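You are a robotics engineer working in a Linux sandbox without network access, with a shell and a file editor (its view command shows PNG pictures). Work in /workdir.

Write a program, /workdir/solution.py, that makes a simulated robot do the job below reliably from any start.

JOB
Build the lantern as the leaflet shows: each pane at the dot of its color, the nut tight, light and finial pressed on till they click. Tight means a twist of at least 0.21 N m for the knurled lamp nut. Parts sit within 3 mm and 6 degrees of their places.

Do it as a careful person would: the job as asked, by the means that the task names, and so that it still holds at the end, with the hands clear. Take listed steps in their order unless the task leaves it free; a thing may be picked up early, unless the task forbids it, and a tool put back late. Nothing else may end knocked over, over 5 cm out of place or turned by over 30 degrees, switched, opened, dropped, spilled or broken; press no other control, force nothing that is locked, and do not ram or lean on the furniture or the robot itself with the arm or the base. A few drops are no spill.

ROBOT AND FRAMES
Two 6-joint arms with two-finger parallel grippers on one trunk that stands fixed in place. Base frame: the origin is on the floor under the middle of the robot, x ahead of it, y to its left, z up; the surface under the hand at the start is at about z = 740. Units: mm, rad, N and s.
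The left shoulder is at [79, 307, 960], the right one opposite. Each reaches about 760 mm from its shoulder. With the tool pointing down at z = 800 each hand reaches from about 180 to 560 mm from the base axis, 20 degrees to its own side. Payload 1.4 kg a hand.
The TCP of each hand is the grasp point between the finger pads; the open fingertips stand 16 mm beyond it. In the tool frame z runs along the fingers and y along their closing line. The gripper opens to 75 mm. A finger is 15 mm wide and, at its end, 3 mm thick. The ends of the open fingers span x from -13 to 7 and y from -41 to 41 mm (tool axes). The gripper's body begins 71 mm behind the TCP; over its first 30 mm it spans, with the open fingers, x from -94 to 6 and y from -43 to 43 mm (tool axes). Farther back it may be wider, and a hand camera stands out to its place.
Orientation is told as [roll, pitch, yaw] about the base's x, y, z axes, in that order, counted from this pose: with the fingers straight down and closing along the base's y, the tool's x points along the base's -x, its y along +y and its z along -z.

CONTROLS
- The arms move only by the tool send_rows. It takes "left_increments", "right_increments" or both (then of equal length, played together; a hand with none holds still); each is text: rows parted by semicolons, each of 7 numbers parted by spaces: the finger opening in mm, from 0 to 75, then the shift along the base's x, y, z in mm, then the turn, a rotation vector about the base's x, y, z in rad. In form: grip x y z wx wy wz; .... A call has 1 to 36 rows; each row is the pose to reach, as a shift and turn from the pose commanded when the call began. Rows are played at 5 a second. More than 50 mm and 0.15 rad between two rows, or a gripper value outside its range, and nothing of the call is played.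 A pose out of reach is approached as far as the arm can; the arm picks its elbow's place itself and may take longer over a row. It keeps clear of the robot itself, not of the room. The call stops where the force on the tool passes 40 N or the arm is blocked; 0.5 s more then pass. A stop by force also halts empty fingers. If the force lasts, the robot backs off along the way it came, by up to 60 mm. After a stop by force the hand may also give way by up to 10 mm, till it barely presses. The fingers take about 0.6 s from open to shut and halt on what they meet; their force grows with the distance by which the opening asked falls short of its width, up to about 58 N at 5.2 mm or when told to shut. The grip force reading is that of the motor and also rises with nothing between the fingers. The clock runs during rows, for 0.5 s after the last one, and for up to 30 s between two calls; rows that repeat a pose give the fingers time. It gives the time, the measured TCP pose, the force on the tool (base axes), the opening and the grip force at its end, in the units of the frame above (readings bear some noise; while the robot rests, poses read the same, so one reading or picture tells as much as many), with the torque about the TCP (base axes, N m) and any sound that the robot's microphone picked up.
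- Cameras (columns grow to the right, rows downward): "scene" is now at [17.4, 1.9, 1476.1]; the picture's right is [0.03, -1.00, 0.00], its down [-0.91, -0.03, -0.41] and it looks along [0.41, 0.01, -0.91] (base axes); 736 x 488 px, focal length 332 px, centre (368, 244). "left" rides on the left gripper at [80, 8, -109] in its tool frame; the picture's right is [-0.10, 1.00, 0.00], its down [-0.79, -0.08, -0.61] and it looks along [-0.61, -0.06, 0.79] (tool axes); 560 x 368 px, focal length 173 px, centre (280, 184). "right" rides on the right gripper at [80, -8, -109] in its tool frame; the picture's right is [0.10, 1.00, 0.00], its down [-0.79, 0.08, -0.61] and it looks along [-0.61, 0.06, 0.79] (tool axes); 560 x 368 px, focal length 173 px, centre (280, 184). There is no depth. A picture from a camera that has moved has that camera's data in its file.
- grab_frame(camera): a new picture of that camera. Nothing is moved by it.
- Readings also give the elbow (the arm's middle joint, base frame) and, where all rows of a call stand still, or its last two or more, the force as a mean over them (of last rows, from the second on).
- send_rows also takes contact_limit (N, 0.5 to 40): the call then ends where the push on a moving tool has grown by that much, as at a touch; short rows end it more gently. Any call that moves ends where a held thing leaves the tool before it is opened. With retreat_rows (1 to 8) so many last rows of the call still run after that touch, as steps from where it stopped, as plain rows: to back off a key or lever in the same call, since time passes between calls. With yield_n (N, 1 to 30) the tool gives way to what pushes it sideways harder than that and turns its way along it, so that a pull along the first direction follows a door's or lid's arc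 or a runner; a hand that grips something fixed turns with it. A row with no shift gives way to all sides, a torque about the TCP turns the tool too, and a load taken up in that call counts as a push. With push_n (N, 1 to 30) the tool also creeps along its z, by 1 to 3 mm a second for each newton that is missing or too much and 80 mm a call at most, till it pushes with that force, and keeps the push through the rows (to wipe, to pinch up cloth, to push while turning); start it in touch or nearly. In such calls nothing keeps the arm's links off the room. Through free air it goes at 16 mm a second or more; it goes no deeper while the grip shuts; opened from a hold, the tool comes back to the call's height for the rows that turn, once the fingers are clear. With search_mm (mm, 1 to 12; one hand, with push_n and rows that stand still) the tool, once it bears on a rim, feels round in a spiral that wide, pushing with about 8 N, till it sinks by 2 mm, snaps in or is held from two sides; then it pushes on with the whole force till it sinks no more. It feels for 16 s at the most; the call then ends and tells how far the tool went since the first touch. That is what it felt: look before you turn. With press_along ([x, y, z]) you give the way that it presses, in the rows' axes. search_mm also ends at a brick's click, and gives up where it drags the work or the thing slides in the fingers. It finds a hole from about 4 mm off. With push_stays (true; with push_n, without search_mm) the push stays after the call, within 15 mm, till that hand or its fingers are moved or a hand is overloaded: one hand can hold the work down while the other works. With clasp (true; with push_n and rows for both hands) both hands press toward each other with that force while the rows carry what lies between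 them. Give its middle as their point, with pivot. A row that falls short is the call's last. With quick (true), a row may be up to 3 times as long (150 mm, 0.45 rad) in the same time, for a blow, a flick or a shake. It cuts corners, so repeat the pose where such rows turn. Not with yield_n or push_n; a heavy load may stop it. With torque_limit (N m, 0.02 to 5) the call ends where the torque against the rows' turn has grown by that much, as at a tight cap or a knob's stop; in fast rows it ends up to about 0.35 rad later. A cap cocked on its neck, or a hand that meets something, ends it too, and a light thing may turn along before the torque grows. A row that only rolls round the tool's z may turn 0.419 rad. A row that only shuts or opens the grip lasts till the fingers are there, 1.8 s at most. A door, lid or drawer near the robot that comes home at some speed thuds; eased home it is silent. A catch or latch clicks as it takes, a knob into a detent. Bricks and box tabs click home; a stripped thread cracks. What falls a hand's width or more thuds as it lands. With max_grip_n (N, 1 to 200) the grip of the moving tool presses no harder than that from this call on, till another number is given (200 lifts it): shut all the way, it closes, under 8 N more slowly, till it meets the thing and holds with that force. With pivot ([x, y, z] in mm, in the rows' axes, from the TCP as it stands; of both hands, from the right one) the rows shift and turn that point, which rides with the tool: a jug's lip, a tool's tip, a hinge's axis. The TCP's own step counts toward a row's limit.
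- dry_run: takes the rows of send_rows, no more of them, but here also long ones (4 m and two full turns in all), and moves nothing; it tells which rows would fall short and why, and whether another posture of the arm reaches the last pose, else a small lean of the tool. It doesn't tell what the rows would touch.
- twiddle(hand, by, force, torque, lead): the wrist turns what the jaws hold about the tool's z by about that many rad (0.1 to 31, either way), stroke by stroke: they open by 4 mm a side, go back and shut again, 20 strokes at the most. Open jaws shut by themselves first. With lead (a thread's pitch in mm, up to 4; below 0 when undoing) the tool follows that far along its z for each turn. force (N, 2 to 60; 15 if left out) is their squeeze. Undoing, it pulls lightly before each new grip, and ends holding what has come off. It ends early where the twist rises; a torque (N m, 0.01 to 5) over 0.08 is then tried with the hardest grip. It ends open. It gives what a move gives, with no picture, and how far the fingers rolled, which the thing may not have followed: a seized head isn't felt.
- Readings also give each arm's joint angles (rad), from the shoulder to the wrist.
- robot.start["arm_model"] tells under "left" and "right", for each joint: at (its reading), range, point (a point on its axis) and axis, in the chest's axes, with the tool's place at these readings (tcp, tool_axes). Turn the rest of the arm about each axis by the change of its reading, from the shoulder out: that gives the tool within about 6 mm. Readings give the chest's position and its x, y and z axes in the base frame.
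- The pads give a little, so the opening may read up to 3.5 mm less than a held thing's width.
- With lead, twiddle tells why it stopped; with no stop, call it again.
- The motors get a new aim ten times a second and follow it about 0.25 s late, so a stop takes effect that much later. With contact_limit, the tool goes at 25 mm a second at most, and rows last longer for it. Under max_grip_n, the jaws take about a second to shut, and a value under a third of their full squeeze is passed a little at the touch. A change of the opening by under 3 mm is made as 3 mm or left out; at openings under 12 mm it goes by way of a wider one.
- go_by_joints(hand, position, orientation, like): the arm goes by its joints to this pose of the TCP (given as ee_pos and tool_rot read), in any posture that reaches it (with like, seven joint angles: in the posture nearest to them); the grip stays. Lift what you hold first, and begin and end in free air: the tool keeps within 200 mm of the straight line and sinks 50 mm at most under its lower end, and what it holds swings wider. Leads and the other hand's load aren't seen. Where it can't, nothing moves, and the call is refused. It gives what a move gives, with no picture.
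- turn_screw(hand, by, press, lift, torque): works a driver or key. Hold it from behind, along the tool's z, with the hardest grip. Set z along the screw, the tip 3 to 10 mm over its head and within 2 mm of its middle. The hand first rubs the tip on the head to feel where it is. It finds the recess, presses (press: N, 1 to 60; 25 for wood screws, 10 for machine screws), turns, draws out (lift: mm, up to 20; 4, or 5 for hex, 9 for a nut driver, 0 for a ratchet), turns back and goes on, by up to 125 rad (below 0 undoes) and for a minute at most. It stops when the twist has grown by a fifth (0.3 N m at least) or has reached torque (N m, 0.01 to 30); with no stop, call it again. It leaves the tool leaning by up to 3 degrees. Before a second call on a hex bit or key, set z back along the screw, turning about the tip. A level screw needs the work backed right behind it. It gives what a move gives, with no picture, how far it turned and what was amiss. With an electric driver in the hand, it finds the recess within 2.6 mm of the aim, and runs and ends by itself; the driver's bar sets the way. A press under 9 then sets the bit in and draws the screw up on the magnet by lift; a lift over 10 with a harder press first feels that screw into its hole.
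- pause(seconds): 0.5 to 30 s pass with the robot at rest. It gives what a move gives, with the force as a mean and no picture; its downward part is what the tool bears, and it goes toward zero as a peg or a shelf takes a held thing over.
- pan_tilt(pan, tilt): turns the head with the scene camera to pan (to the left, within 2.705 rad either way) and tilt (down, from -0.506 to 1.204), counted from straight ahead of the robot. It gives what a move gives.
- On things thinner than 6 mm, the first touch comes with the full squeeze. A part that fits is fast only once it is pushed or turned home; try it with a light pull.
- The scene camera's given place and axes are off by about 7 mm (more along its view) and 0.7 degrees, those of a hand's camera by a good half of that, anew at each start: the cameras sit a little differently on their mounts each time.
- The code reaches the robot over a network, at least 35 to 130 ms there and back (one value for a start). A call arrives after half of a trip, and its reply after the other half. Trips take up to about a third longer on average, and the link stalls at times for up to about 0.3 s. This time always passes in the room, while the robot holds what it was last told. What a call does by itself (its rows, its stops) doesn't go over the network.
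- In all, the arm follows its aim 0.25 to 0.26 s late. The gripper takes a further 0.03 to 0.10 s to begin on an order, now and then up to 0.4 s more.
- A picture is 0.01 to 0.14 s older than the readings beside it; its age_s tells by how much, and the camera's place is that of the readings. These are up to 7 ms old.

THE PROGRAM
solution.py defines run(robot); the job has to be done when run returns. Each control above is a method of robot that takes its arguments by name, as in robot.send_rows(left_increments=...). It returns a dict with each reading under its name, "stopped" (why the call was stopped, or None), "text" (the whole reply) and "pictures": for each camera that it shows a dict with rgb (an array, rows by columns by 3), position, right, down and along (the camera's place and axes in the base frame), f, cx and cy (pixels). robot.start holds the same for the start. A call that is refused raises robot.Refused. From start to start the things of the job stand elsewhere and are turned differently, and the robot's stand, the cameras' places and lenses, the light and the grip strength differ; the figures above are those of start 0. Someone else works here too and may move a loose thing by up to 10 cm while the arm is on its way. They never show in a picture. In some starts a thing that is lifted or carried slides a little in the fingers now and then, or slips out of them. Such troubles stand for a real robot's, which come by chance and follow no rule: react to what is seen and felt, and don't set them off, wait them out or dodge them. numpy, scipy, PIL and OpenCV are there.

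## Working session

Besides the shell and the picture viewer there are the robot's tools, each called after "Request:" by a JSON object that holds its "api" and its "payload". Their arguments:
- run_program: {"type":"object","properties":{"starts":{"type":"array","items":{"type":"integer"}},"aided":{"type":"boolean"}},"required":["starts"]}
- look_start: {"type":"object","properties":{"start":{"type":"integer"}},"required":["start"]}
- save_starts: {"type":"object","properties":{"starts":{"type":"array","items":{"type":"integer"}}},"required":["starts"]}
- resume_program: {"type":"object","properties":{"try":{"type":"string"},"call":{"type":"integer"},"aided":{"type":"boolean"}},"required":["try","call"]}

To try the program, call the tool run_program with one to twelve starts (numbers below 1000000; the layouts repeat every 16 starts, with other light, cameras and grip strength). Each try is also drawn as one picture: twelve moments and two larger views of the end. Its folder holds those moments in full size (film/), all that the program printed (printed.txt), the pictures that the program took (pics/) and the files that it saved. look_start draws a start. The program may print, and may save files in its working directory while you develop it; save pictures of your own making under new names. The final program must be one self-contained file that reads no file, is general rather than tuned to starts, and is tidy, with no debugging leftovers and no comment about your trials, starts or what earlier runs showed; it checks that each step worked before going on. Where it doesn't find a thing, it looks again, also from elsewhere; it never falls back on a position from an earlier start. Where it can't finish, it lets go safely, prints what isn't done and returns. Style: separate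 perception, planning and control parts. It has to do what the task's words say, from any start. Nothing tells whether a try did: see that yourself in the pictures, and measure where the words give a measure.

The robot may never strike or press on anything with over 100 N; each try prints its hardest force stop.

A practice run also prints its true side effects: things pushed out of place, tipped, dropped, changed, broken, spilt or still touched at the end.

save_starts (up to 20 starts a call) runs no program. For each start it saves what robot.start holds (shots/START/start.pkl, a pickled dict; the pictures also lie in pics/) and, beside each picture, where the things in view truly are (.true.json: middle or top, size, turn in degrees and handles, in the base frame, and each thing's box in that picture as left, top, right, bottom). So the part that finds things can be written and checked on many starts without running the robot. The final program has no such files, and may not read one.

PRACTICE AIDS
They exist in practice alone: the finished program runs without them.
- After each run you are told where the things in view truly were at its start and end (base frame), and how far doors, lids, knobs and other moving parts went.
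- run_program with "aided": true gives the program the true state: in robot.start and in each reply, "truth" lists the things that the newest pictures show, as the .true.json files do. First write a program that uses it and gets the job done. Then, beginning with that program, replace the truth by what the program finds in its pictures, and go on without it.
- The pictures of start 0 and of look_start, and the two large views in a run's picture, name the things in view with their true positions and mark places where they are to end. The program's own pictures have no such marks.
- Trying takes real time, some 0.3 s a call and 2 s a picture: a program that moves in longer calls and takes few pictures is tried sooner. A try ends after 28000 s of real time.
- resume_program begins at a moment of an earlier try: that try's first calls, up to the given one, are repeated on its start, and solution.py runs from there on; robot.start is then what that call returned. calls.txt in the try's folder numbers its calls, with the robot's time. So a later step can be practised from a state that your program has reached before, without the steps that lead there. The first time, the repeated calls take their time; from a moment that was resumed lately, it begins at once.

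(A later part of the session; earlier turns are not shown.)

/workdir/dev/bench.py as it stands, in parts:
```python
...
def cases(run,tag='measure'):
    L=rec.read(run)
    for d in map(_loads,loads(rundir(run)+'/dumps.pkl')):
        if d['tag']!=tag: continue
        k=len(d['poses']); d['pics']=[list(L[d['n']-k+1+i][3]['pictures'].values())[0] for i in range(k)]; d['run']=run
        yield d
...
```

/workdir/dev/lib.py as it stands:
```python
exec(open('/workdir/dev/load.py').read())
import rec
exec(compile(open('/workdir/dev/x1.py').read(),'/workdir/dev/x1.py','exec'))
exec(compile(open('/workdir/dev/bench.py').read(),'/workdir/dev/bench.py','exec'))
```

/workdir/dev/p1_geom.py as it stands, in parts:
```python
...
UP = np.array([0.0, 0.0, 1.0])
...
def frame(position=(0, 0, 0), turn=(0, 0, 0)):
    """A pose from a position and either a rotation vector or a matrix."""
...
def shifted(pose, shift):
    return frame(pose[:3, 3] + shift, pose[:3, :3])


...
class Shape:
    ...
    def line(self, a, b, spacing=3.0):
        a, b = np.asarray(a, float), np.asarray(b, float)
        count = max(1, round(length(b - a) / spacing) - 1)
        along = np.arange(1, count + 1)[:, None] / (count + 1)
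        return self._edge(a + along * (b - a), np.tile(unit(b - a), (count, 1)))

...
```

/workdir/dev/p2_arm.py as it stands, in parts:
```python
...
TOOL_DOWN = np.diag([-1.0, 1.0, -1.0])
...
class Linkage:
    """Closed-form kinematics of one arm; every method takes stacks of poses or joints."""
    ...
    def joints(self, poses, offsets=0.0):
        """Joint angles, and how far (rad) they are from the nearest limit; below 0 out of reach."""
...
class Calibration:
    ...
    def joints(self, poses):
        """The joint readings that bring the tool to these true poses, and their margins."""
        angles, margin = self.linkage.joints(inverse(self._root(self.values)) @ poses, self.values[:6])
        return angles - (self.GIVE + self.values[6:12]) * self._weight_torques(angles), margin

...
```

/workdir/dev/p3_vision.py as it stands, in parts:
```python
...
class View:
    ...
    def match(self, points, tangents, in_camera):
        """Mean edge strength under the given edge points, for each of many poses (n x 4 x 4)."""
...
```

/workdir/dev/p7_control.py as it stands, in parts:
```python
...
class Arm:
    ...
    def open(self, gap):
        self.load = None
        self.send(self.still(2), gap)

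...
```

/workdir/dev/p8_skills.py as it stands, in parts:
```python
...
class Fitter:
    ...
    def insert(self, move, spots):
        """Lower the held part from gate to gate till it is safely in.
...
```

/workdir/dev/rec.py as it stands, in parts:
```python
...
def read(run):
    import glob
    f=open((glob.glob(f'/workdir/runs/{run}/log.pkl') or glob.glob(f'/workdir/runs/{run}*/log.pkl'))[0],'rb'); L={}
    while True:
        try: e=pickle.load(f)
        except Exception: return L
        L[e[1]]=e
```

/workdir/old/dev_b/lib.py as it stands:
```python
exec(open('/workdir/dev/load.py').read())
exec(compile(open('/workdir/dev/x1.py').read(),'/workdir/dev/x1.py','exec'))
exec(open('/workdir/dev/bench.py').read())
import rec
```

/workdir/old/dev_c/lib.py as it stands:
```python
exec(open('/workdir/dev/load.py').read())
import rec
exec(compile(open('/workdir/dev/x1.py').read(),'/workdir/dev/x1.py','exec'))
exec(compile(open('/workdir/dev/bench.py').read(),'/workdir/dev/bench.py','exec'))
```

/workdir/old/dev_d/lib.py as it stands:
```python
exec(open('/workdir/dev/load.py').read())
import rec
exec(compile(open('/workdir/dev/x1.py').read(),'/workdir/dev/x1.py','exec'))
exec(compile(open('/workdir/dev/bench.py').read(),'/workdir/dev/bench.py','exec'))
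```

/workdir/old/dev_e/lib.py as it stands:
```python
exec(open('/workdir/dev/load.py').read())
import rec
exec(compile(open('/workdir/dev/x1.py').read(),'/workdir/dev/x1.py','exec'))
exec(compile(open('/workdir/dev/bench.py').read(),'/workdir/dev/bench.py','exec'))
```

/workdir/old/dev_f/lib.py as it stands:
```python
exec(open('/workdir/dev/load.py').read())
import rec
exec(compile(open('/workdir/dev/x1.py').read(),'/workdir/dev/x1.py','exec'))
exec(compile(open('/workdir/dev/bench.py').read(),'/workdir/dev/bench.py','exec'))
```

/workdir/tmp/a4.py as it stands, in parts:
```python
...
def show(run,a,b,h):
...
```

View /workdir/tmp/o.png

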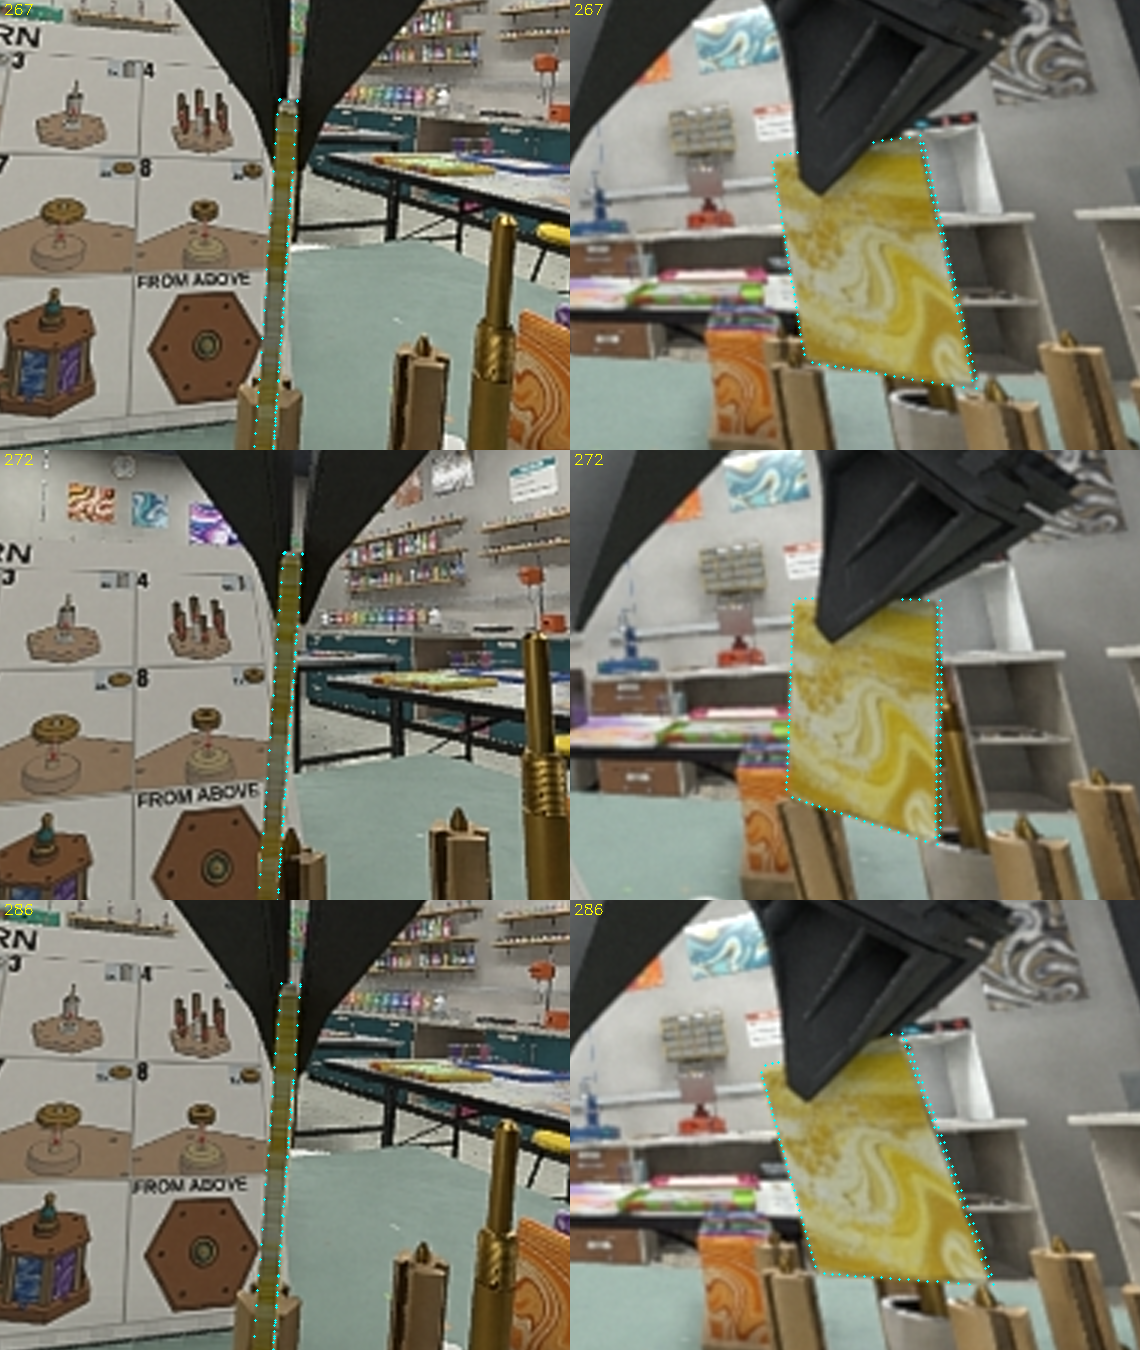

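```bash
cd /workdir; cat > tmp/blocks.py <<'E'
import sys,re,glob,collections,numpy as np
S=collections.defaultdict(lambda:collections.Counter()); show=[]
for f in sorted(sum([glob.glob(f'/workdir/runs/{r}*/trace.txt') for r in sys.argv[1:]],[])):
    L=[re.sub(r' +',' ',l).replace('[ ','[') for l in open(f)]; kind=None
    for i,l in enumerate(L):
        if 'MOVE' in l: a=l.split(); kind=a[3]; desc=' '.join(a[3:8])
        m=re.match(r'\[(\d+)\] (\w+) \[([^\]]*)\]',l)
        if ' align ' in l: gate=l.split()[2]; al=l.split('[')[2].split(']')[0]
        if m and m[2]=='sank': S[kind,gate]['n']+=1; sank=np.array(m[3].split(),float)
        if m and m[2]=='felt':
            felt=np.array(m[3].split(),float); at=next((x for x in L[i:i+9] if ' at [' in x or 'TROUBLE' in x),'')
            ok=not any('blocked' in x or 'TROUBLE' in x for x in L[i:i+10][:next((k for k,x in enumerate(L[i:i+10]) if ' at [' in x),8)+2])
            S[kind,gate]['felt']+=1; S[kind,gate]['feltok']+=ok
            show.append(f"{f.split('/')[3][2:]} {m[1]} {desc} g{gate} al [{al}] sank {sank.round(1)} felt {felt.round(1)} {'ok' if ok else 'BLOCK '+at.strip()[6:40]}")
for k,v in sorted(S.items()): print(k,dict(v))
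print('\n'.join(sorted(show,key=lambda s:s.split()[2])))
E
python tmp/blocks.py 031 032 | cut -c1-175
```

```text
('bead', '28') {'n': 23, 'felt': 11, 'feltok': 11}
('cap', '21') {'n': 17, 'felt': 5, 'feltok': 5}
('cap', '50') {'n': 28, 'felt': 6, 'feltok': 6}
('finial', '10') {'n': 25, 'felt': 4, 'feltok': 3}
('light', '139') {'n': 26, 'felt': 11, 'feltok': 9}
('light', '168') {'n': 24}
('nut', '34') {'n': 28, 'felt': 8, 'feltok': 8}
('nut', '6') {'n': 16, 'felt': 4, 'feltok': 4}
('pane', '18') {'n': 3}
('pane', '96') {'n': 200, 'felt': 62, 'feltok': 13}
('post', '16') {'n': 166, 'felt': 32, 'feltok': 4}
('post', '17') {'n': 4, 'felt': 4, 'feltok': 4}
('roof', '43') {'n': 17, 'felt': 13, 'feltok': 12}
('roof', '72') {'n': 27, 'felt': 7, 'feltok': 7}
('roof', '8') {'n': 4}
('tube', '152') {'n': 24, 'felt': 1, 'feltok': 1}
('tube', '6') {'n': 31, 'felt': 11, 'feltok': 4}
1_start17 653 bead left 1.51 tilt 25.0 g28 al [0.16 -0.12 0.94] sank [ 1.1 -0.1 25.4] felt [ 1.5  1.4 -1.3] ok
1_start21 697 bead right 0.83 tilt 20.0 g28 al [-0.43 0.17 1.06] sank [-0.7  0.8 28.3] felt [ 0.9  1.2 -0.7] ok
1_start23 615 bead right 1.13 tilt 25.0 g28 al [0.06 -0.31 0.14] sank [ 0.3  0.5 28.5] felt [-1.3  3.  -1.6] ok
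1_start25 548 bead right 0.79 tilt 20.0 g28 al [-0.11 0.33 0.01] sank [ 0.   1.1 27.9] felt [ 0.6  1.9 -1.2] ok
1_start26 560 bead right 0.83 tilt 20.0 g28 al [0.25 -0.21 0.64] sank [ 0.4 -0.1 28.3] felt [-0.4  3.9  0.4] ok
2_start29 598 bead right 1.03 tilt 30.0 g28 al [0.44 0.36 -0.17] sank [ 2.   3.8 29.5] felt [-1.3  4.4 -2.6] ok
2_start32 628 bead right 0.79 tilt 20.0 g28 al [0.53 0.32 -0.22] sank [ 1.4  2.  28.3] felt [-0.4  2.6 -1.5] ok
2_start33 556 bead right 1.41 tilt 20.0 g28 al [0.35 -0.07 -1.65] sank [ 2.5  1.2 26.3] felt [ 1.1  2.3 -2.6] ok
2_start35 685 bead left 1.01 tilt 20.0 g28 al [-0.04 0.49 1.07] sank [-0.2  0.3 27.2] felt [ 2.1  1.5 -1.9] ok
2_start38 559 bead right 0.87 tilt 25.0 g28 al [-0.18 -0.53 -0.88] sank [ 2.   1.  28.7] felt [-0.1  2.2 -2.4] ok
2_start42 593 bead right 0.84 tilt 20.0 g28 al [-0.46 -0.24 0.86] sank [-1.4 -0.5 28.3] felt [ 1.6  0.8 -0.3] ok
1_start17 513 cap right 1.42 tilt 25.0 g50 al [1.19 -1.27 -0.09] sank [ 0.3 -0.2 28.4] felt [ 0.   1.  -0.3] ok
1_start19 463 cap right 1.05 tilt 25.0 g21 al [0.04 -0.03 -0.62] sank [ 0.   0.5 20.3] felt [ 0.3  2.6 -0.7] ok
1_start23 491 cap right 1.18 tilt 25.0 g50 al [0.24 -0.77 1. ] sank [ 0.8 -0.4 27.6] felt [-0.6  2.3 -1.2] ok
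1_start24 533 cap right 1.42 tilt 30.0 g50 al [-1.11 -0.18 0.83] sank [-1.5  1.2 27.9] felt [-6.4  2.8 -1.1] ok
1_start25 425 cap right 0.67 tilt 20.0 g50 al [0.25 -0.4 -1.04] sank [ 0.9 -1.  28.2] felt [-1.6  2.9  0.8] ok
1_start26 451 cap right 2.72 tilt 25.0 g21 al [0.44 0.17 0.43] sank [ 2.3 -1.2 21.1] felt [-0.4  1.   1.2] ok
2_start30 524 cap right 1.08 tilt 25.0 g50 al [0.8 0.35 -1.22] sank [ 0.4  0.4 50.3] felt [ 1.7 -0.6 -0.8] ok
2_start32 521 cap right 0.81 tilt 20.0 g21 al [-0.04 -0.52 0.35] sank [ 0.6 -1.  21.4] felt [2.  0.7 0.8] ok
2_start33 421 cap right 1.38 tilt 25.0 g50 al [0.21 -0.27 1.84] sank [ 1.8 -0.  27.6] felt [ 1.5  0.4 -0.7] ok
2_start35 581 cap right 0.97 tilt 25.0 g21 al [-0.25 -0.65 0.53] sank [ 0.6  1.2 21.2] felt [-0.2  1.9  6.8] ok
2_start38 432 cap right 0.81 tilt 20.0 g21 al [-0.08 -0.63 0.61] sank [-0.6 -1.3 21.7] felt [-1.8  1.6 -0.8] ok
1_start24 750 finial right 4.76 tilt 55.0 g10 al [0.82 0.24 1.7 ] sank [ 3.4 -1.8  9.1] felt [ 3.  -1.6  3.9] ok
2_start29 629 finial right 1.83 tilt 85.0 g10 al [-0.17 0.25 -0.52] sank [ 1.2  3.  12.8] felt [-2.2  6.7  4.2] ok
2_start34 773 finial right 0.94 tilt 55.0 g10 al [0.11 0.31 0.7 ] sank [7.3 6.  8.8] felt [4.2 7.2 4.7] BLOCK at [6.08 6.66 4.24]
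2_start38 595 finial right 1.62 tilt 80.0 g10 al [-0.15 -0.41 0.51] sank [2.4 4.7 9.4] felt [2.4 4.9 4.3] ok
1_start17 70 light left 1.63 tilt 55.0 g139 al [-0.89 -0.68 0.61] sank [  0.   -1.9 138.9] felt [-0.  -0.8 60.2] ok
1_start18 61 light right 1.49 tilt 55.0 g139 al [0.63 -0.4 -0.58] sank [  2.3   0.9 127.9] felt [  0.9   2.3 116.9] BLOCK t [1.12 1.02 104.39]
1_start18 86 light right 1.49 tilt 55.0 g139 al [-0.07 -0.23 -0.64] sank [  0.9   2.2 127.5] felt [-0.7  1.7 56.2] ok
1_start22 65 light right 1.54 tilt 55.0 g139 al [0.03 -0.92 -1.44] sank [  0.5   0.4 122.2] felt [-0.3  0.4 43.4] ok
1_start23 61 light right 1.28 tilt 55.0 g139 al [0.33 -0.67 0.58] sank [  1.1   1.4 126.6] felt [ 1.7  1.5 47.1] ok
1_start24 68 light left 1.55 tilt 55.0 g139 al [0.36 0.05 0.94] sank [  0.5  -1.1 108.7] felt [ 1.3  0.6 31. ] ok
2_start28 66 light left 1.94 tilt 55.0 g139 al [-0.18 -0.3 0.68] sank [ 1.000e-01 -1.200e+00  1.269e+02] felt [ 4.2  3.2 55.8] ok
2_start30 65 light right 1.35 tilt 55.0 g139 al [0.07 -0.75 -0.8 ] sank [  1.2   0.4 125.7] felt [ 1.4  0.5 45. ] ok
2_start31 61 light right 1.59 tilt 55.0 g139 al [0.38 -0.35 0.26] sank [  0.4   2.7 126.2] felt [ 1.   1.1 50.3] ok
2_start38 61 light right 1.77 tilt 55.0 g139 al [0.21 -0.31 1.16] sank [  1.4   1.6 127.2] felt [ 1.2  1.2 46.8] ok
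2_start42 65 light left 2.46 tilt 55.0 g139 al [0.22 -0.4 0.41] sank [  0.2  -1.6 126.8] felt [  3.3   0.8 114.9] BLOCK t [0.99 -1.09 104.27]
1_start16 487 nut right 1.23 tilt 20.0 g34 al [-1.05 -0.46 -0.02] sank [-0.7  0.3 12.1] felt [-2.9  1.9 -3.3] ok
1_start18 546 nut right 1.32 tilt 25.0 g34 al [-0.43 -0.26 0.68] sank [ 1.   0.4 12.3] felt [-1.6  4.  -0.8] ok
1_start19 494 nut left 1.33 tilt 20.0 g6 al [0.05 0.75 2.82] sank [-1.2  1.6  4.5] felt [-0.1 -0.6 -3.1] ok
1_start21 605 nut right 1.2 tilt 20.0 g34 al [-0.14 -0.68 0.32] sank [ 0.  -0.4 36.2] felt [ 0.2  1.6 -0.4] ok
1_start23 529 nut right 1.25 tilt 25.0 g6 al [0.55 -0.18 2.52] sank [-0.6 -0.3  5.2] felt [ 0.2  1.4 -1.7] ok
1_start25 452 nut right 1.16 tilt 20.0 g6 al [-0.64 -0.38 1.61] sank [-0.8 -1.   5.4] felt [ 1.2  0.4 -1.1] ok
1_start27 850 nut left 1.77 tilt 30.0 g34 al [-0.32 -0.99 -0.34] sank [-0.8  0.  12.2] felt [ 0.2  0.2 -0.4] ok
2_start30 543 nut right 1.28 tilt 25.0 g34 al [-1.14 -0.56 2.05] sank [-2.3 -1.2 31.4] felt [0.3 0.2 1.8] ok
2_start32 542 nut right 1.21 tilt 20.0 g34 al [-0.38 0.28 0.13] sank [ 0.5 -0.2 12.1] felt [ 1.9  2.8 -1.6] ok
2_start33 440 nut right 1.15 tilt 20.0 g34 al [-0.77 -0.72 -1.32] sank [ 0.6 -2.1 12.6] felt [-0.8  1.8 -0.8] ok
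2_start38 452 nut right 1.75 tilt 20.0 g34 al [-1.33 0.38 1.11] sank [-1.  -0.4 31.5] felt [-0.5  1.   2.8] ok
2_start42 520 nut right 3.68 tilt 20.0 g6 al [0.16 0.7 0.33] sank [ 1.9 -1.2  5.1] felt [ 1.2  1.6 -0.4] ok
1_start17 369 pane right 0.92 tilt 25.0 g96 al [0.66 -0.33 0.76] sank [ 4.  -0.5 97.3] felt [ 1.9 -0.6 94.6] BLOCK at [6.95 -1.23 95.11]
1_start17 407 pane right 0.75 tilt 25.0 g96 al [-0.55 -0.09 1.49] sank [ 2.8  3.4 95.7] felt [-0.8  0.7 17.6] ok
1_start18 380 pane right 0.76 tilt 25.0 g96 al [0.08 -0.55 1.15] sank [ 2.9  4.3 98.5] felt [10.1  8.9 96.3] BLOCK at [10.66 11.86 98.35]
1_start19 232 pane right 3.36 tilt 25.0 g96 al [-0.25 0.31 0.04] sank [ 0.9  5.9 95.8] felt [-0.8 11.8 93. ] BLOCK at [3.32 13.7 96.19]
1_start19 244 pane right 3.36 tilt 25.0 g96 al [-0.52 -0.46 -0.07] sank [ 1.   4.3 96.3] felt [ 1.   0.2 16.9] ok
1_start19 287 pane right 1.74 tilt 45.0 g96 al [-0.33 0.08 0.36] sank [ 3.2  9.5 96.3] felt [ 4.7 11.  90.4] BLOCK at [9.49 17.68 93.81]
1_start19 330 pane right 1.49 tilt 25.0 g96 al [0.04 0.36 0.05] sank [ 0.3 -0.  97.3] felt [ 1.7 -0.6 17.8] ok
1_start19 383 pane right 0.74 tilt 25.0 g96 al [0.14 0.05 -0.66] sank [ 1.4  4.6 96.7] felt [ 0.6  1.2 16.8] ok
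1_start21 332 pane right 1.75 tilt 40.0 g96 al [-1.12 0.54 1.73] sank [ 3.2  3.7 97.7] felt [ 4.9  3.8 92.6] BLOCK at [14.64 13.39 94.69]
1_start21 352 pane right 1.75 tilt 40.0 g96 al [-0.5 -0.79 -1.61] sank [ 8.5 11.6 95.1] felt [ 7.5 10.3 16.2] BLOCK at [11.5 9.94 2.3 ]
1_start21 399 pane right 1.16 tilt 25.0 g96 al [-0.63 -0.38 -1.03] sank [ 4.4 -1.9 97. ] felt [ 3.7 -3.7 94.2] BLOCK at [8.57 -4.59 95.35]
1_start21 467 pane right 0.72 tilt 25.0 g96 al [-0.35 0.78 0.46] sank [ 3.9  3.5 96.7] felt [ 4.8  6.6 91.8] BLOCK at [13.27 10.39 93.75]
1_start22 298 pane right 0.95 tilt 25.0 g96 al [-0.32 0.51 0.63] sank [ 4.5 -1.1 96.7] felt [ 1.4 -0.1 94. ] BLOCK at [11.94 -0.42 95.62]
1_start23 302 pane right 1.85 tilt 45.0 g96 al [-0.41 -0.43 0.44] sank [ 4.   7.9 95.8] felt [ 7.2 -1.8 19.9] BLOCK TROUBLE the pane has shifted in th
1_start24 264 pane right 3.27 tilt 25.0 g96 al [-0.02 -0.44 -1.75] sank [ 3.5  4.  96.9] felt [ 6.4 13.5 93.8] BLOCK at [9.94 14.38 96.66]
1_start24 320 pane right 1.88 tilt 45.0 g96 al [-0.53 0.01 2.03] sank [ 0.8  1.4 96. ] felt [-2.5 -0.8 15.6] ok
1_start24 342 pane right 1.71 tilt 25.0 g96 al [0.01 0.21 -0.09] sank [ 3.7 -0.4 96.8] felt [12.4 -0.8 94.2] BLOCK at [16.71 0.75 96.5 ]
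1_start24 358 pane right 1.71 tilt 25.0 g96 al [0.37 -0.68 1.7 ] sank [ 3.9 -1.8 97. ] felt [12.3  3.4 94.6] BLOCK at [18.87 5.31 96.37]
1_start24 386 pane right 1.71 tilt 25.0 g96 al [-0.81 0.7 -0.47] sank [ 4.6  0.5 96.2] felt [ 0.9 -0.2 91.6] BLOCK at [6. -1.57 94.58]
1_start25 347 pane right 0.56 tilt 25.0 g96 al [0. 0.26 1.98] sank [ 4.9  1.8 97.8] felt [ 8.4 -1.2 94.6] BLOCK at [15.81 0.95 96.08]
1_start26 277 pane right 0.82 tilt 25.0 g96 al [-0.77 0.24 1.39] sank [-0.   2.8 96.9] felt [-2.2  1.5 17.7] ok
1_start26 340 pane right 0.62 tilt 25.0 g96 al [-0.03 0.77 0.71] sank [ 3.4  2.1 96.5] felt [ 6.   2.8 94.4] BLOCK at [11.4 4.83 95.6 ]
1_start27 314 pane right 4.3 tilt 40.0 g96 al [0.26 0.11 0.8 ] sank [ 4.7 11.2 95.9] felt [-0.4  3.  78.7] BLOCK at [1.01 2.97 5.84]
1_start27 335 pane right 4.3 tilt 40.0 g96 al [-0.19 -0.27 -1.26] sank [ 4.  11.4 96. ] felt [-0.4  4.8 13.9] BLOCK at [1.58 3.62 0.41]
1_start27 355 pane right 4.3 tilt 40.0 g96 al [-0.08 -0.72 -0.95] sank [ 4.7  9.  96. ] felt [ 8.4 -2.  19.8] BLOCK at [12.01 -1.37 1.29]
1_start27 432 pane left 3.54 tilt 55.0 g96 al [-0.24 -0.77 1.41] sank [  0.4 -10.6  96. ] felt [  1.  -19.8  92.3] BLOCK at [2.57 -22.95 94.26]
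1_start27 473 pane right 1.87 tilt 50.0 g96 al [-0.47 0.19 0.56] sank [13.9 13.4 94.2] felt [10.3 18.  91.2] BLOCK at [16.9 18.32 93.22]
1_start27 500 pane right 1.87 tilt 50.0 g96 al [-0.03 -0.97 0.38] sank [12.7 11.4 94.5] felt [10.7 14.7 91. ] BLOCK at [15.52 14.74 93.2 ]
1_start27 577 pane right 1.53 tilt 40.0 g96 al [0.36 -0.41 0.89] sank [ 3.   7.2 96.8] felt [ 5.6  8.6 93.5] BLOCK at [16.24 4.02 -0.94]
1_start27 598 pane right 1.53 tilt 40.0 g96 al [0.02 0.11 1.32] sank [ 7.4 15.3 95.9] felt [ 9.1  6.7 15.9] BLOCK at [13.56 4.62 0.54]
1_start27 622 pane right 1.53 tilt 40.0 g96 al [-0.41 -0.23 1.26] sank [ 3.   8.1 94.7] felt [-0.6  4.5 15.6] ok
1_start27 657 pane right 1.47 tilt 40.0 g96 al [0.58 -0.29 2.2 ] sank [12.2  8.4 94. ] felt [12.1 13.8 90.4] BLOCK at [18.08 12.23 93.75]
2_start28 290 pane right 1.31 tilt 30.0 g96 al [0.63 -0.46 0.97] sank [ 5.9  3.2 96.4] felt [ 4.1  7.1 93.8] BLOCK at [10.7 7.31 95.82]
2_start29 383 pane right 0.85 tilt 25.0 g96 al [-0.71 -0.43 -1.75] sank [ 1.3  4.  97.8] felt [ 6.3 12.3 93.6] BLOCK at [9. 16.84 96.01]
2_start29 424 pane right 0.76 tilt 25.0 g96 al [0.37 -0.8 1.2 ] sank [ 3.9  1.6 98. ] felt [ 3.1  2.7 92.7] BLOCK at [12.94 7.46 94.57]
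2_start30 313 pane right 2.08 tilt 50.0 g96 al [-0.04 0.56 -0.56] sank [ 3.8  6.6 96.7] felt [ 5.9 16.5 91.4] BLOCK at [11.84 18.8 95.6 ]
2_start30 351 pane right 2.04 tilt 25.0 g96 al [-0.38 -0.09 -0.26] sank [ 3.9 -0.9 94.9] felt [ 7.7 -5.4 93.5] BLOCK at [11.74 -5.53 94.67]
2_start30 361 pane right 2.04 tilt 25.0 g96 al [0.38 -0.57 -0.96] sank [ 4.4  0.  95.6] felt [ 4.7 -5.2 93.7] BLOCK at [8.51 -4.2 94.59]
2_start30 391 pane right 2.04 tilt 25.0 g96 al [0.92 -0.41 -1.43] sank [ 3.3 -4.4 92.6] felt [ 6.2 -6.6 91.3] BLOCK at [1.99 -3.47 93.39]
2_start30 403 pane right 2.04 tilt 25.0 g96 al [0.68 -0.05 0.69] sank [ 3.  -0.5 93.2] felt [ 2.5 -1.2 14.6] ok
2_start31 269 pane right 2.39 tilt 50.0 g96 al [0.47 -0.35 -0.22] sank [ 9.9 -1.  97.1] felt [ 5.6 -0.6 91.8] BLOCK at [21.23 -2.35 94.55]
2_start31 297 pane right 2.39 tilt 50.0 g96 al [-5.51 3.29 1.88] sank [13.  -8.  69.3] felt [ 20.4 -14.3  22.9] BLOCK TROUBLE the pane has shifted in th
2_start32 371 pane right 1.13 tilt 30.0 g96 al [-0.49 0.52 -0.74] sank [-1.2 -1.2 92. ] felt [ 0.5  0.  16.4] ok
2_start32 401 pane right 0.68 tilt 25.0 g96 al [0.37 -0.39 -0.06] sank [ 5.9  2.1 96.4] felt [ 3.4  0.8 92.8] BLOCK at [13.29 5.68 95.68]
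2_start32 438 pane right 0.68 tilt 25.0 g96 al [0.01 -0.12 -0.12] sank [ 1.3  1.6 97.4] felt [-0.4  4.6 95.2] BLOCK at [3.58 5.58 95.53]
2_start32 468 pane right 0.61 tilt 25.0 g96 al [-0.08 0.15 -0.42] sank [ 3.5  1.7 96.8] felt [ 0.8 -0.4 17.3] ok
2_start34 260 pane right 3.3 tilt 25.0 g96 al [0.44 0.49 1.07] sank [ 2.4  4.1 96.7] felt [ 0.9  4.8 94.4] BLOCK at [9.21 11.26 97.29]
2_start34 277 pane right 3.3 tilt 25.0 g96 al [-0.43 0.18 -1.42] sank [ 2.4  4.8 98.8] felt [ 3.3 12.9 96. ] BLOCK at [5.87 15.11 97.09]
2_start34 293 pane right 3.3 tilt 25.0 g96 al [-0.16 -0.95 0.15] sank [ 2.   3.1 99.1] felt [ 3.1 11.7 96.2] BLOCK at [8.29 16.52 97.33]
2_start34 308 pane right 3.3 tilt 25.0 g96 al [0.16 -0.11 -0.28] sank [ 2.9  4.6 99.1] felt [-1.5  8.1 96.6] BLOCK at [5.36 15.31 96.97]
2_start34 321 pane right 3.3 tilt 25.0 g96 al [-0.4 -0.75 0.51] sank [ 0.8  3.  99.1] felt [ 2.6  4.4 94.5] BLOCK at [8.53 16.29 96.03]
2_start34 336 pane right 3.3 tilt 25.0 g96 al [-0.91 0.2 -0.94] sank [ 2.2  5.2 99.1] felt [ 0.6  5.2 96. ] BLOCK at [9. 14.38 96.65]
2_start34 353 pane right 3.3 tilt 25.0 g96 al [-0.06 -0.86 0.1 ] sank [ 1.8  4.4 99. ] felt [-1.1  7.9 96.9] BLOCK at [5.79 10.45 97.82]
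2_start34 436 pane right 1.83 tilt 45.0 g96 al [0.06 0.35 -0.76] sank [ 4.3 10.  95.9] felt [ 3.  18.  91.6] BLOCK at [6.61 18.88 94.17]
2_start34 452 pane right 1.83 tilt 45.0 g96 al [-0.4 -0.96 -0.46] sank [ 3.   2.9 98.2] felt [-0.   0.  17.1] ok
2_start34 474 pane right 1.55 tilt 25.0 g96 al [-0.01 0.51 0.41] sank [ 2.6  4.9 96.7] felt [ 1.9  4.6 93.8] BLOCK at [8.16 9.8 94.98]
2_start34 493 pane right 1.55 tilt 25.0 g96 al [0.58 0.06 0.48] sank [ 2.7  4.7 98.6] felt [ 1.9  3.9 95.5] BLOCK at [9.36 13.64 94.81]
2_start35 410 pane right 1.75 tilt 45.0 g96 al [-0.45 -0.01 -1.47] sank [ 7.7 12.7 95.6] felt [ 8.3 11.2 16.7] BLOCK at [12.62 9.9 2.26]
2_start35 481 pane right 1.07 tilt 30.0 g96 al [-0.01 -0.42 -0.88] sank [-1.6 -1.3 91.7] felt [-0.8  0.4 16.5] ok
2_start42 305 pane right 1.2 tilt 25.0 g96 al [0.12 -0.3 0.21] sank [ 6.1 -0.8 96. ] felt [ 8.8 -4.6 94.3] BLOCK at [14.31 -4.76 95.37]
2_start42 336 pane right 0.82 tilt 25.0 g96 al [-0.06 0.86 0.73] sank [ 2.2  4.4 96.3] felt [ 8.   5.4 92.4] BLOCK at [9.27 9.73 95.1 ]
2_start42 354 pane right 0.82 tilt 25.0 g96 al [-0.13 -0.03 -0.33] sank [ 1.1  1.9 96.5] felt [-1.2  0.7 17.3] ok
1_start20 106 post left 1.2 tilt 20.0 g16 al [-0.64 0.13 0.22] sank [-0.2  0.9 16.2] felt [ 0.5  0.3 14.6] BLOCK at [-0.04 -1.29 16.41]
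1_start20 120 post left 1.2 tilt 20.0 g16 al [-0.33 -0.08 -0.2 ] sank [ 2.5 -0.5 17.5] felt [ 3.1 -1.7 15. ] BLOCK at [3.6 -2.28 16.46]
1_start20 136 post left 1.2 tilt 20.0 g16 al [0.03 0.52 -0.25] sank [ 0.4  0.1 16.7] felt [ 1.1  0.2 15.5] BLOCK at [0.67 0.2 16.03]
1_start20 149 post left 1.2 tilt 20.0 g16 al [0.18 -0.18 -1.88] sank [ 1.2  1.2 15.6] felt [ 2.6  2.  14.8] BLOCK at [1.52 0.05 16.19]
1_start20 163 post left 1.2 tilt 20.0 g16 al [-0.36 -0.08 0.76] sank [ 0.  -0.4 16.6] felt [ 0.4 -1.  14.9] BLOCK at [0.25 -1.43 13.82]
1_start20 175 post left 1.2 tilt 20.0 g16 al [0.33 0.15 1.03] sank [ 1.9 -1.4 16.4] felt [ 2.2 -2.6 14.9] BLOCK at [2.62 -3.03 16.05]
1_start20 191 post left 1.2 tilt 20.0 g16 al [0.8 0.11 -0.03] sank [ 0.1  1.4 15.1] felt [ 1.7  1.8 14.1] BLOCK at [1.18 0.19 15.36]
1_start20 204 post left 1.2 tilt 20.0 g17 al [-0.06 0.07 0.49] sank [-0.1  0.2 16.9] felt [ 2.2 -0.2  0.1] ok
1_start20 226 post left 1.2 tilt 20.0 g16 al [0.33 0.27 -1.44] sank [ 1.3  0.3 17. ] felt [ 1.1  0.1 14.8] BLOCK at [0.59 -0.64 16.79]
1_start20 243 post left 1.2 tilt 20.0 g16 al [-0.02 -0.21 -1.99] sank [ 2.9 -1.  16.4] felt [ 3.7 -1.8 14.2] BLOCK at [4.51 -2.61 16.73]
1_start20 264 post left 1.2 tilt 20.0 g16 al [-0.29 0.25 -0.74] sank [-0.2  0.6 16.4] felt [ 1.   0.4 15.3] BLOCK at [-0.63 0.37 16.42]
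1_start20 282 post left 1.2 tilt 20.0 g16 al [0.2 0.3 0.77] sank [-0.8  1.7 15.2] felt [ 0.3  1.4 14. ] BLOCK at [3.57 1.37 16.15]
1_start20 297 post left 1.2 tilt 20.0 g16 al [-0.16 0.55 0.15] sank [-0.4  1.3 15.8] felt [ 0.5 -0.7 14.7] BLOCK at [1.000e-02 -8.600e-01 1.553e+01
1_start20 314 post left 1.2 tilt 20.0 g16 al [0.04 -0.67 0.32] sank [ 1.6 -1.1 16.7] felt [ 2.8 -1.4 15.3] BLOCK at [2.94 -2.37 16.5 ]
1_start20 324 post left 1.2 tilt 20.0 g16 al [-0.26 0.82 -0.14] sank [-1.1  3.1 16.5] felt [ 0.8  3.1 15.7] BLOCK at [-0.19 1.43 16.07]
1_start20 336 post left 1.2 tilt 20.0 g17 al [-0.76 -0.31 -1.37] sank [ 0.7  0.7 16.7] felt [ 1.5 -1.6 -0.2] ok
1_start20 360 post left 1.2 tilt 20.0 g16 al [-0.56 -0.18 -1.22] sank [ 0.3 -0.2 16.6] felt [ 2.2 -1.  15.1] BLOCK at [1.9 -0.76 16.78]
1_start20 369 post left 1.2 tilt 20.0 g16 al [0.69 0.27 -0.98] sank [ 2.7 -0.1 16.8] felt [ 3.2 -1.2 14.9] BLOCK at [3.26 -1.95 16.62]
1_start20 384 post left 1.2 tilt 20.0 g16 al [-0.37 0.3 0.48] sank [-0.3  1.2 17.2] felt [ 0.3 -0.2 15.5] BLOCK at [1.11 -0.3 15.63]
1_start20 399 post left 1.2 tilt 20.0 g16 al [-0.33 -0.13 -0.38] sank [-0.8  1.7 15.2] felt [ 0.6  2.1 13.6] BLOCK at [0.14 0.85 14.94]
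1_start20 417 post left 1.2 tilt 20.0 g16 al [-0.4 0.34 -0.35] sank [-2.   1.3 15.4] felt [-0.2  1.  14. ] BLOCK at [-0.39 -0.6 14.41]
1_start20 426 post left 1.2 tilt 20.0 g16 al [0.32 0.68 -0.07] sank [ 1.2  0.7 14.4] felt [ 2.4  1.7 13.6] BLOCK at [1.68 0.12 15.09]
1_start20 442 post left 1.2 tilt 20.0 g16 al [-0.55 -0.27 -0.06] sank [-1.6  1.2 15. ] felt [ 0.3  1.4 13.7] BLOCK at [0.08 0.22 13.13]
1_start20 462 post left 1.2 tilt 20.0 g17 al [0.28 0.09 -0.59] sank [-0.6 -0.6 16.8] felt [ 1.7 -1.8  0.2] ok
1_start20 483 post left 1.2 tilt 20.0 g16 al [-0.12 0.12 -1.01] sank [-0.5  1.5 15.8] felt [ 1.1  0.7 15.5] BLOCK at [2.28 -1.09 17.2 ]
1_start20 492 post left 1.2 tilt 20.0 g16 al [0.08 0.67 -1.25] sank [ 1.4  0.3 16.4] felt [ 1.4  0.4 14.7] BLOCK at [1.45 0.36 15.73]
1_start20 505 post left 1.2 tilt 20.0 g16 al [-0.23 0.64 -0.55] sank [ 1.5  0.1 17.4] felt [ 2.1  0.2 15. ] BLOCK at [2.85 -1.29 16.98]
1_start20 521 post left 1.2 tilt 20.0 g16 al [0.37 -0.74 1.49] sank [ 2.5 -0.4 17.8] felt [ 2.2 -1.1 15.3] BLOCK at [2.48 -1.61 16.34]
1_start20 539 post left 1.2 tilt 20.0 g16 al [0.26 -0.52 0.78] sank [-0.1 -0.5 16.9] felt [ 0.1 -0.3 15.4] BLOCK at [-0.7 -1.36 16.33]
1_start20 555 post left 1.2 tilt 20.0 g16 al [-0.56 0.12 -1.23] sank [ 2.  -1.6 17.4] felt [ 2.6 -2.5 15.6] BLOCK at [2.35 -3.12 16.47]
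1_start20 573 post left 1.2 tilt 20.0 g16 al [0.84 -0.05 0.56] sank [ 2.  -0.5 17.9] felt [ 2.6 -0.8 15.6] BLOCK at [2.47 -1.44 16.93]
1_start20 588 post left 1.2 tilt 20.0 g17 al [-0. -0.4 -1.42] sank [-1.9 -0.5 15.9] felt [ 1.6 -2.  -0.7] ok
1_start23 203 post left 0.69 tilt 35.0 g16 al [-0.41 -0.5 0.45] sank [ 0.8 -1.8 14.3] felt [ 1.8 -1.8  0.3] ok
1_start27 205 post left 0.65 tilt 35.0 g16 al [-0.31 0.09 0.4 ] sank [ 1.2 -0.9 14.5] felt [ 2.5 -2.9 -0.2] ok
2_start34 240 post left 0.3 tilt 35.0 g16 al [0.61 -0.48 0.24] sank [ 1.3 -1.7 13.4] felt [ 3.8 -4.3 -2.5] ok
2_start42 162 post right 1.33 tilt 40.0 g16 al [-0.08 -0.01 0.38] sank [-0.1  1.9 16.6] felt [ 3.   5.  -0.1] ok
1_start16 422 roof left 0.73 tilt 30.0 g72 al [0.75 0.28 -0.51] sank [ 0.3 -0.4 51.2] felt [ 1.  -1.1 -0.7] ok
1_start18 502 roof left 0.44 tilt 25.0 g72 al [-0.09 0.95 1.16] sank [ 0.8  0.1 50. ] felt [ 1.2  1.8 -0.4] ok
1_start19 437 roof left 0.19 tilt 30.0 g43 al [-0.02 0.33 0.32] sank [ 0.4  0.4 25.2] felt [-0.1 -0.1 -0.4] ok
1_start22 405 roof left 0.49 tilt 30.0 g43 al [-0.02 0.63 2.15] sank [-0.6  0.3 30.5] felt [-0.1 -0.5  1.4] ok
1_start23 452 roof left 0.33 tilt 30.0 g43 al [-0.13 0.03 1.71] sank [-1.1  0.2 29.6] felt [-0.8 -0.6 -0.6] ok
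1_start24 512 roof left 0.3 tilt 30.0 g43 al [0.6 -0.72 0.49] sank [-1.1 -0.7 30.4] felt [1.9 0.8 1.2] ok
1_start25 398 roof left 0.44 tilt 30.0 g43 al [0.84 0.51 -0.32] sank [ 0.5  0.5 27.2] felt [ 1.1  2.1 -1.5] ok
1_start26 395 roof left 0.63 tilt 30.0 g43 al [-0.05 -0.32 2.2 ] sank [-0.1  0.1 27.1] felt [ 3.1  2.3 -0.3] BLOCK TROUBLE the roof has shifted in th
1_start27 755 roof left 0.18 tilt 30.0 g43 al [0.22 0.08 0.64] sank [ 0.   1.  25.6] felt [-0.7  0.9 -1. ] ok
2_start28 413 roof left 0.54 tilt 35.0 g72 al [-0.55 0.87 -0.99] sank [ 1.3  0.5 50.8] felt [ 5.5  3.3 -2.9] ok
2_start29 468 roof left 0.68 tilt 25.0 g43 al [-0.39 -0.65 0.4 ] sank [-0.6 -0.6 29.8] felt [0.6 0.2 0.4] ok
2_start30 499 roof left 0.35 tilt 30.0 g43 al [-0.51 -0.07 0.73] sank [-0.2 -0.1 29.4] felt [-0.7  0.1  2.2] ok
2_start31 358 roof left 0.26 tilt 30.0 g43 al [0.67 0.37 1. ] sank [ 0.7  0.2 27.2] felt [-0.4  2.  -0.8] ok
2_start32 489 roof left 0.74 tilt 30.0 g72 al [0.21 0.93 -0.31] sank [-0.6 -0.5 50.5] felt [-0.1 -0.3  3.4] ok
2_start33 390 roof left 0.19 tilt 30.0 g72 al [1.13 0.69 0. ] sank [ 0.8 -0.7 49.8] felt [ 1.2  0.6 -0. ] ok
2_start34 602 roof left 0.55 tilt 30.0 g72 al [0.11 -1.02 -1.25] sank [ 0.8 -1.6 49.6] felt [ 1.5 -0.2 -0.7] ok
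2_start36 414 roof left 0.42 tilt 30.0 g72 al [-0.43 -0.14 -0.47] sank [-0.2 -0.4 49.8] felt [-0.6  0.  -1.4] ok
2_start37 396 roof left 0.34 tilt 30.0 g43 al [-0.04 0.02 0.05] sank [ 0.1  0.  29.6] felt [-0.1  0.2  0.8] ok
2_start38 403 roof left 0.48 tilt 30.0 g43 al [-0.45 -0.3 1.9 ] sank [-0.3  0.1 26.3] felt [2.7 3.8 1.7] ok
2_start42 467 roof left 0.64 tilt 30.0 g43 al [0.2 0.55 2.94] sank [-0.3  0.5 25.6] felt [-2.6 -0.6 -0.5] ok
1_start16 96 tube right 0.47 tilt 60.0 g6 al [-0.36 -0.92 -0.75] sank [6.3 5.3 6.6] felt [ 5.5  7.9 -3.1] ok
1_start20 82 tube left 1.01 tilt 60.0 g152 al [-0.99 0.37 12.76] sank [ 0.2 -0.6 12.6] felt [3.8 2.5 1.3] ok
1_start22 95 tube right 1.42 tilt 60.0 g6 al [0.63 -0.71 0.01] sank [6.4 4.6 6.1] felt [ 8.1  6.7 -8.6] ok
2_start32 93 tube right 0.47 tilt 60.0 g6 al [-0.45 0.31 0.42] sank [6.  5.5 6.1] felt [6.6 9.2 0.9] BLOCK t [7.05 3.87 6.28]
2_start32 121 tube right 0.47 tilt 60.0 g6 al [-0.04 -1.09 -1.82] sank [4.7 4.  6.6] felt [ 5.9  8.2 -0.7] BLOCK at [4.69 5.88 0.69]
2_start32 141 tube right 0.47 tilt 60.0 g6 al [-0.24 -0.26 0.2 ] sank [5.7 4.4 7. ] felt [ 5.8  7.4 -0.9] BLOCK at [4.4 5.19 1.1 ]
2_start32 154 tube right 0.47 tilt 60.0 g6 al [-0.03 -1.05 -0.05] sank [4.4 3.6 7.6] felt [1.2 3.3 1.2] ok
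2_start35 88 tube right 0.84 tilt 60.0 g6 al [-0.01 0.39 1.87] sank [2.9 7.2 6.5] felt [3.5 8.7 4.6] BLOCK t [6.11 2.67 8.88]
2_start35 103 tube right 0.84 tilt 60.0 g6 al [-0.48 -0.58 -0.29] sank [1.1 5.1 6.3] felt [ 1.2 12.8  2.7] BLOCK at [3.43 9.43 5.39]
2_start35 141 tube right 0.84 tilt 60.0 g6 al [-2.47 -1.68 -2.54] sank [0.5 1.8 5. ] felt [ 0.2  7.5 -7.5] BLOCK at [2.33 5.96 -7.66]
2_start35 197 tube right 1.73 tilt 60.0 g6 al [0.16 0.64 -1.48] sank [1.8 6.4 5.8] felt [ 0.  12.7  4. ] BLOCK at [1.96 7.97 7.54]
2_start35 222 tube right 1.73 tilt 60.0 g6 al [-0.17 -0.22 -0.05] sank [2.2 5.1 5. ] felt [-0.6  7.1 -2.6] ok
```

```bash
cd /workdir; cat > tmp/pb.py <<'E'
import sys,re,glob,collections,numpy as np,cv2
R=[]
for f in sorted(sum([glob.glob(f'/workdir/runs/{r}*/trace.txt') for r in sys.argv[1:]],[])):
    L=[re.sub(r' +',' ',l).replace('[ ','[') for l in open(f)]; kind=None
    for i,l in enumerate(L):
        br=[np.array(x.split(),float) for x in re.findall(r'\[([-0-9.e+ ]*)\]',l)[1:]]
        if 'MOVE' in l:
            a=l.split(); kind=a[3]; arm=a[4]; tilt=float(a[7]); to=br[1]; first=True
            if kind in('light','tube'): c=to
            stage='stage' in l
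        if kind=='pane' and ' align 96' in l: al,rot=br
        if kind=='pane' and ' sank ' in l and not stage and to[2]>760:
            n=(to-c)[:2]; n/=np.linalg.norm(n); w=np.array([-n[1],n[0]]); root=np.array([60,300 if arm=='left' else -300])
            if w@(to[:2]-root)<0: w=-w
            side=round(np.degrees(np.arctan2(n[1],n[0]))/60)%6
            R.append((al[:2]@w,al[:2]@n,al[2],rot[2],rot[:2]@n,rot[:2]@w,br[0][2]>80,side,tilt,first,br[0][:2]@w,br[0][:2]@n,arm=='left')); first=False
R=np.array(R,float); b=R[:,6]>0
np.set_printoptions(precision=2,suppress=True,linewidth=200)
print(len(R),b.mean(),'first',b[R[:,9]>0].mean(),'later',b[R[:,9]==0].mean())
for k,name in enumerate(['w','n','z','yaw','rot n','rot w']):
    q=np.percentile(R[:,k],[0,20,40,60,80,100]); print(name,q,np.array([b[(R[:,k]>=a)&(R[:,k]<=c)].mean() for a,c in zip(q,q[1:])]))
for s in range(6):
    m=(R[:,7]==s)&(R[:,9]>0); print('side',s,m.sum(),b[m].mean().round(2),'left',R[m,12].mean().round(2),'tilt',R[m,8].mean().round(),'blocked swing',R[(R[:,7]==s)&b][:,10:12].mean(0),'free end',R[(R[:,7]==s)&~b][:,10:12].mean(0))
im=np.full((600,600,3),255,np.uint8); cv2.line(im,(300,0),(300,600),(200,200,200)); cv2.line(im,(0,300),(600,300),(200,200,200))
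for r in R: cv2.putText(im,str(int(r[7])),(int(296+r[0]*200),int(304-r[1]*200)),0,0.45,(0,0,255) if r[6] else (0,150,0),1)
cv2.imwrite('tmp/o.png',im)
E
python tmp/pb.py 031 032
```

```text
173 0.2774566473988439 first 0.2631578947368421 later 0.325
w [-7.25 -0.37 -0.12  0.1   0.35  1.  ] [0.29 0.21 0.29 0.21 0.4 ]
n [-1.11 -0.32 -0.11  0.14  0.35  1.53] [0.43 0.29 0.29 0.06 0.31]
z [-5.82 -0.72 -0.22  0.31  1.16  2.2 ] [0.26 0.21 0.17 0.43 0.31]
yaw [-0.42 -0.13 -0.01  0.07  0.16  0.66] [0.23 0.18 0.33 0.29 0.37]
rot n [-0.83 -0.21 -0.04  0.05  0.19  4.25] [0.23 0.44 0.29 0.18 0.26]
rot w [-0.44 -0.13 -0.03  0.05  0.16  0.44] [0.37 0.26 0.09 0.29 0.37]
side 0 23 0.52 left 0.09 tilt 41.0 blocked swing [5.86 3.14] free end [ 0.32 -0.16]
side 1 23 0.09 left 0.7 tilt 31.0 blocked swing [7.33 3.27] free end [0.97 0.28]
side 2 22 0.23 left 0.0 tilt 29.0 blocked swing [8.07 1.51] free end [0.53 0.31]
side 3 22 0.27 left 0.0 tilt 26.0 blocked swing [ 5.85 -2.76] free end [ 0.45 -0.17]
side 4 21 0.29 left 0.14 tilt 27.0 blocked swing [ 3.66 -0.94] free end [ 0.41 -0.17]
side 5 22 0.18 left 0.0 tilt 26.0 blocked swing [6.95 0.16] free end [ 0.5  -0.23]
```

View /workdir/tmp/o.png

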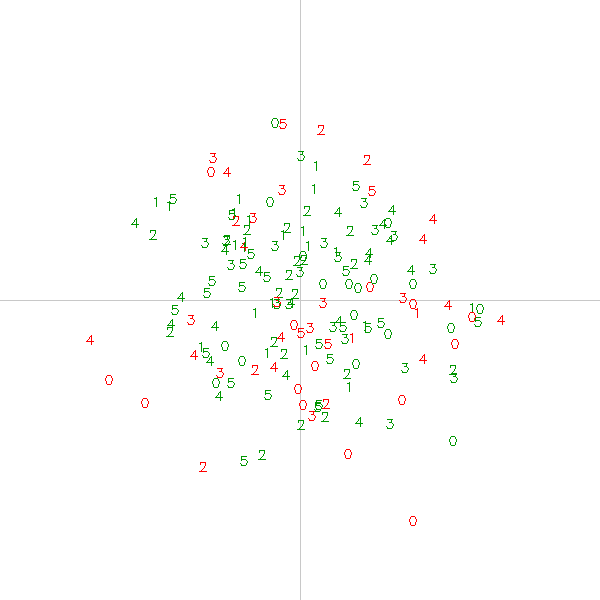

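```bash
cd /workdir; python - <<'E'
import sys; sys.path.insert(0,'/workdir/dev')
from lib import *
for run,n in (('032_start34',258),('032_start34',472),('032_start34',434),('032_start31',267),('032_start30',349),('032_start32',399),('032_start35',86)):
    L=rec.read(run); r=L[n][3]; P=frame(r['right_ee_pos'],Rotation.from_euler('xyz',r['right_tool_rot']).as_matrix()@TOOL_DOWN)
    lk=Linkage(-1,r['chest position']); a=lk.joints(P)[0]; b=lk.joints(shifted(P,UP*8))[0]
    d=[d for d in cases(run) if d['n']<=n][-1]
    print('(',a.round(3).tolist(),',',d['in_tool'][:3,3].round(1).tolist(),'), #',run,n,L[n+1][0],L[n+1][2].get('contact_limit'),((b-a)*1000).round(1))
E
```

```text
Traceback (most recent call last):
  File "<stdin>", line 4, in <module>
KeyError: 'right_ee_pos'
```

```bash
cd /workdir; python - <<'E'
import sys; sys.path.insert(0,'/workdir/dev')
from lib import *
for run,n in (('032_start34',260),('032_start34',474),('032_start34',436),('032_start31',269),('032_start30',351),('032_start32',401),('032_start35',88)):
    L=rec.read(run); k=n-2
    while 'right_ee_pos' not in L[k][3]: k-=1
    r=L[k][3]; P=frame(r['right_ee_pos'],Rotation.from_euler('xyz',r['right_tool_rot']).as_matrix()@TOOL_DOWN)
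    lk=Linkage(-1,r['chest position']); a=lk.joints(P)[0]; b=lk.joints(shifted(P,UP*8))[0]
    d=[d for d in cases(run) if d['n']<=n][-1]
    print('(',a.round(3).tolist(),',',d['in_tool'][:3,3].round(1).tolist(),'), #',run,k,L[n-1][2].get('contact_limit'),((b-a)*1000).round(1))
E
```

```text
( [0.716, 0.439, 1.427, 0.992, 0.353, -0.832] , [30.0, -0.3, 78.9] ), # 032_start34 256 10 [  0.   -1.3 -29.8  31.2   0.    0. ]
( [0.726, 0.457, 1.407, 1.001, 0.344, -0.831] , [31.2, -0.2, 77.2] ), # 032_start34 470 10 [  0.   -1.2 -30.   31.2   0.    0. ]
( [0.481, 0.709, 1.093, 0.909, 0.701, -0.955] , [64.8, -0.2, 60.1] ), # 032_start34 432 10 [  0.    1.  -33.5  32.4   0.    0. ]
( [0.892, 0.755, 0.987, 1.197, -0.883, 1.35] , [70.2, 0.5, 56.3] ), # 032_start31 265 10 [  0.    3.9 -38.6  34.7   0.    0. ]
( [0.843, 0.65, 1.067, 1.277, -0.432, 1.334] , [35.9, 0.2, 76.7] ), # 032_start30 347 10 [  0.    4.7 -39.6  34.9   0.    0. ]
( [0.931, 0.489, 1.353, 0.915, -0.187, 0.457] , [33.3, -0.7, 78.2] ), # 032_start32 397 10 [  0.   -0.5 -30.9  31.5   0.    0. ]
( [0.582, 0.563, 1.927, -0.197, 0.838, -0.563] , [42.4, -0.4, 35.1] ), # 032_start35 84 10 [  0.  -18.8  -8.3  27.2   0.    0. ]
```

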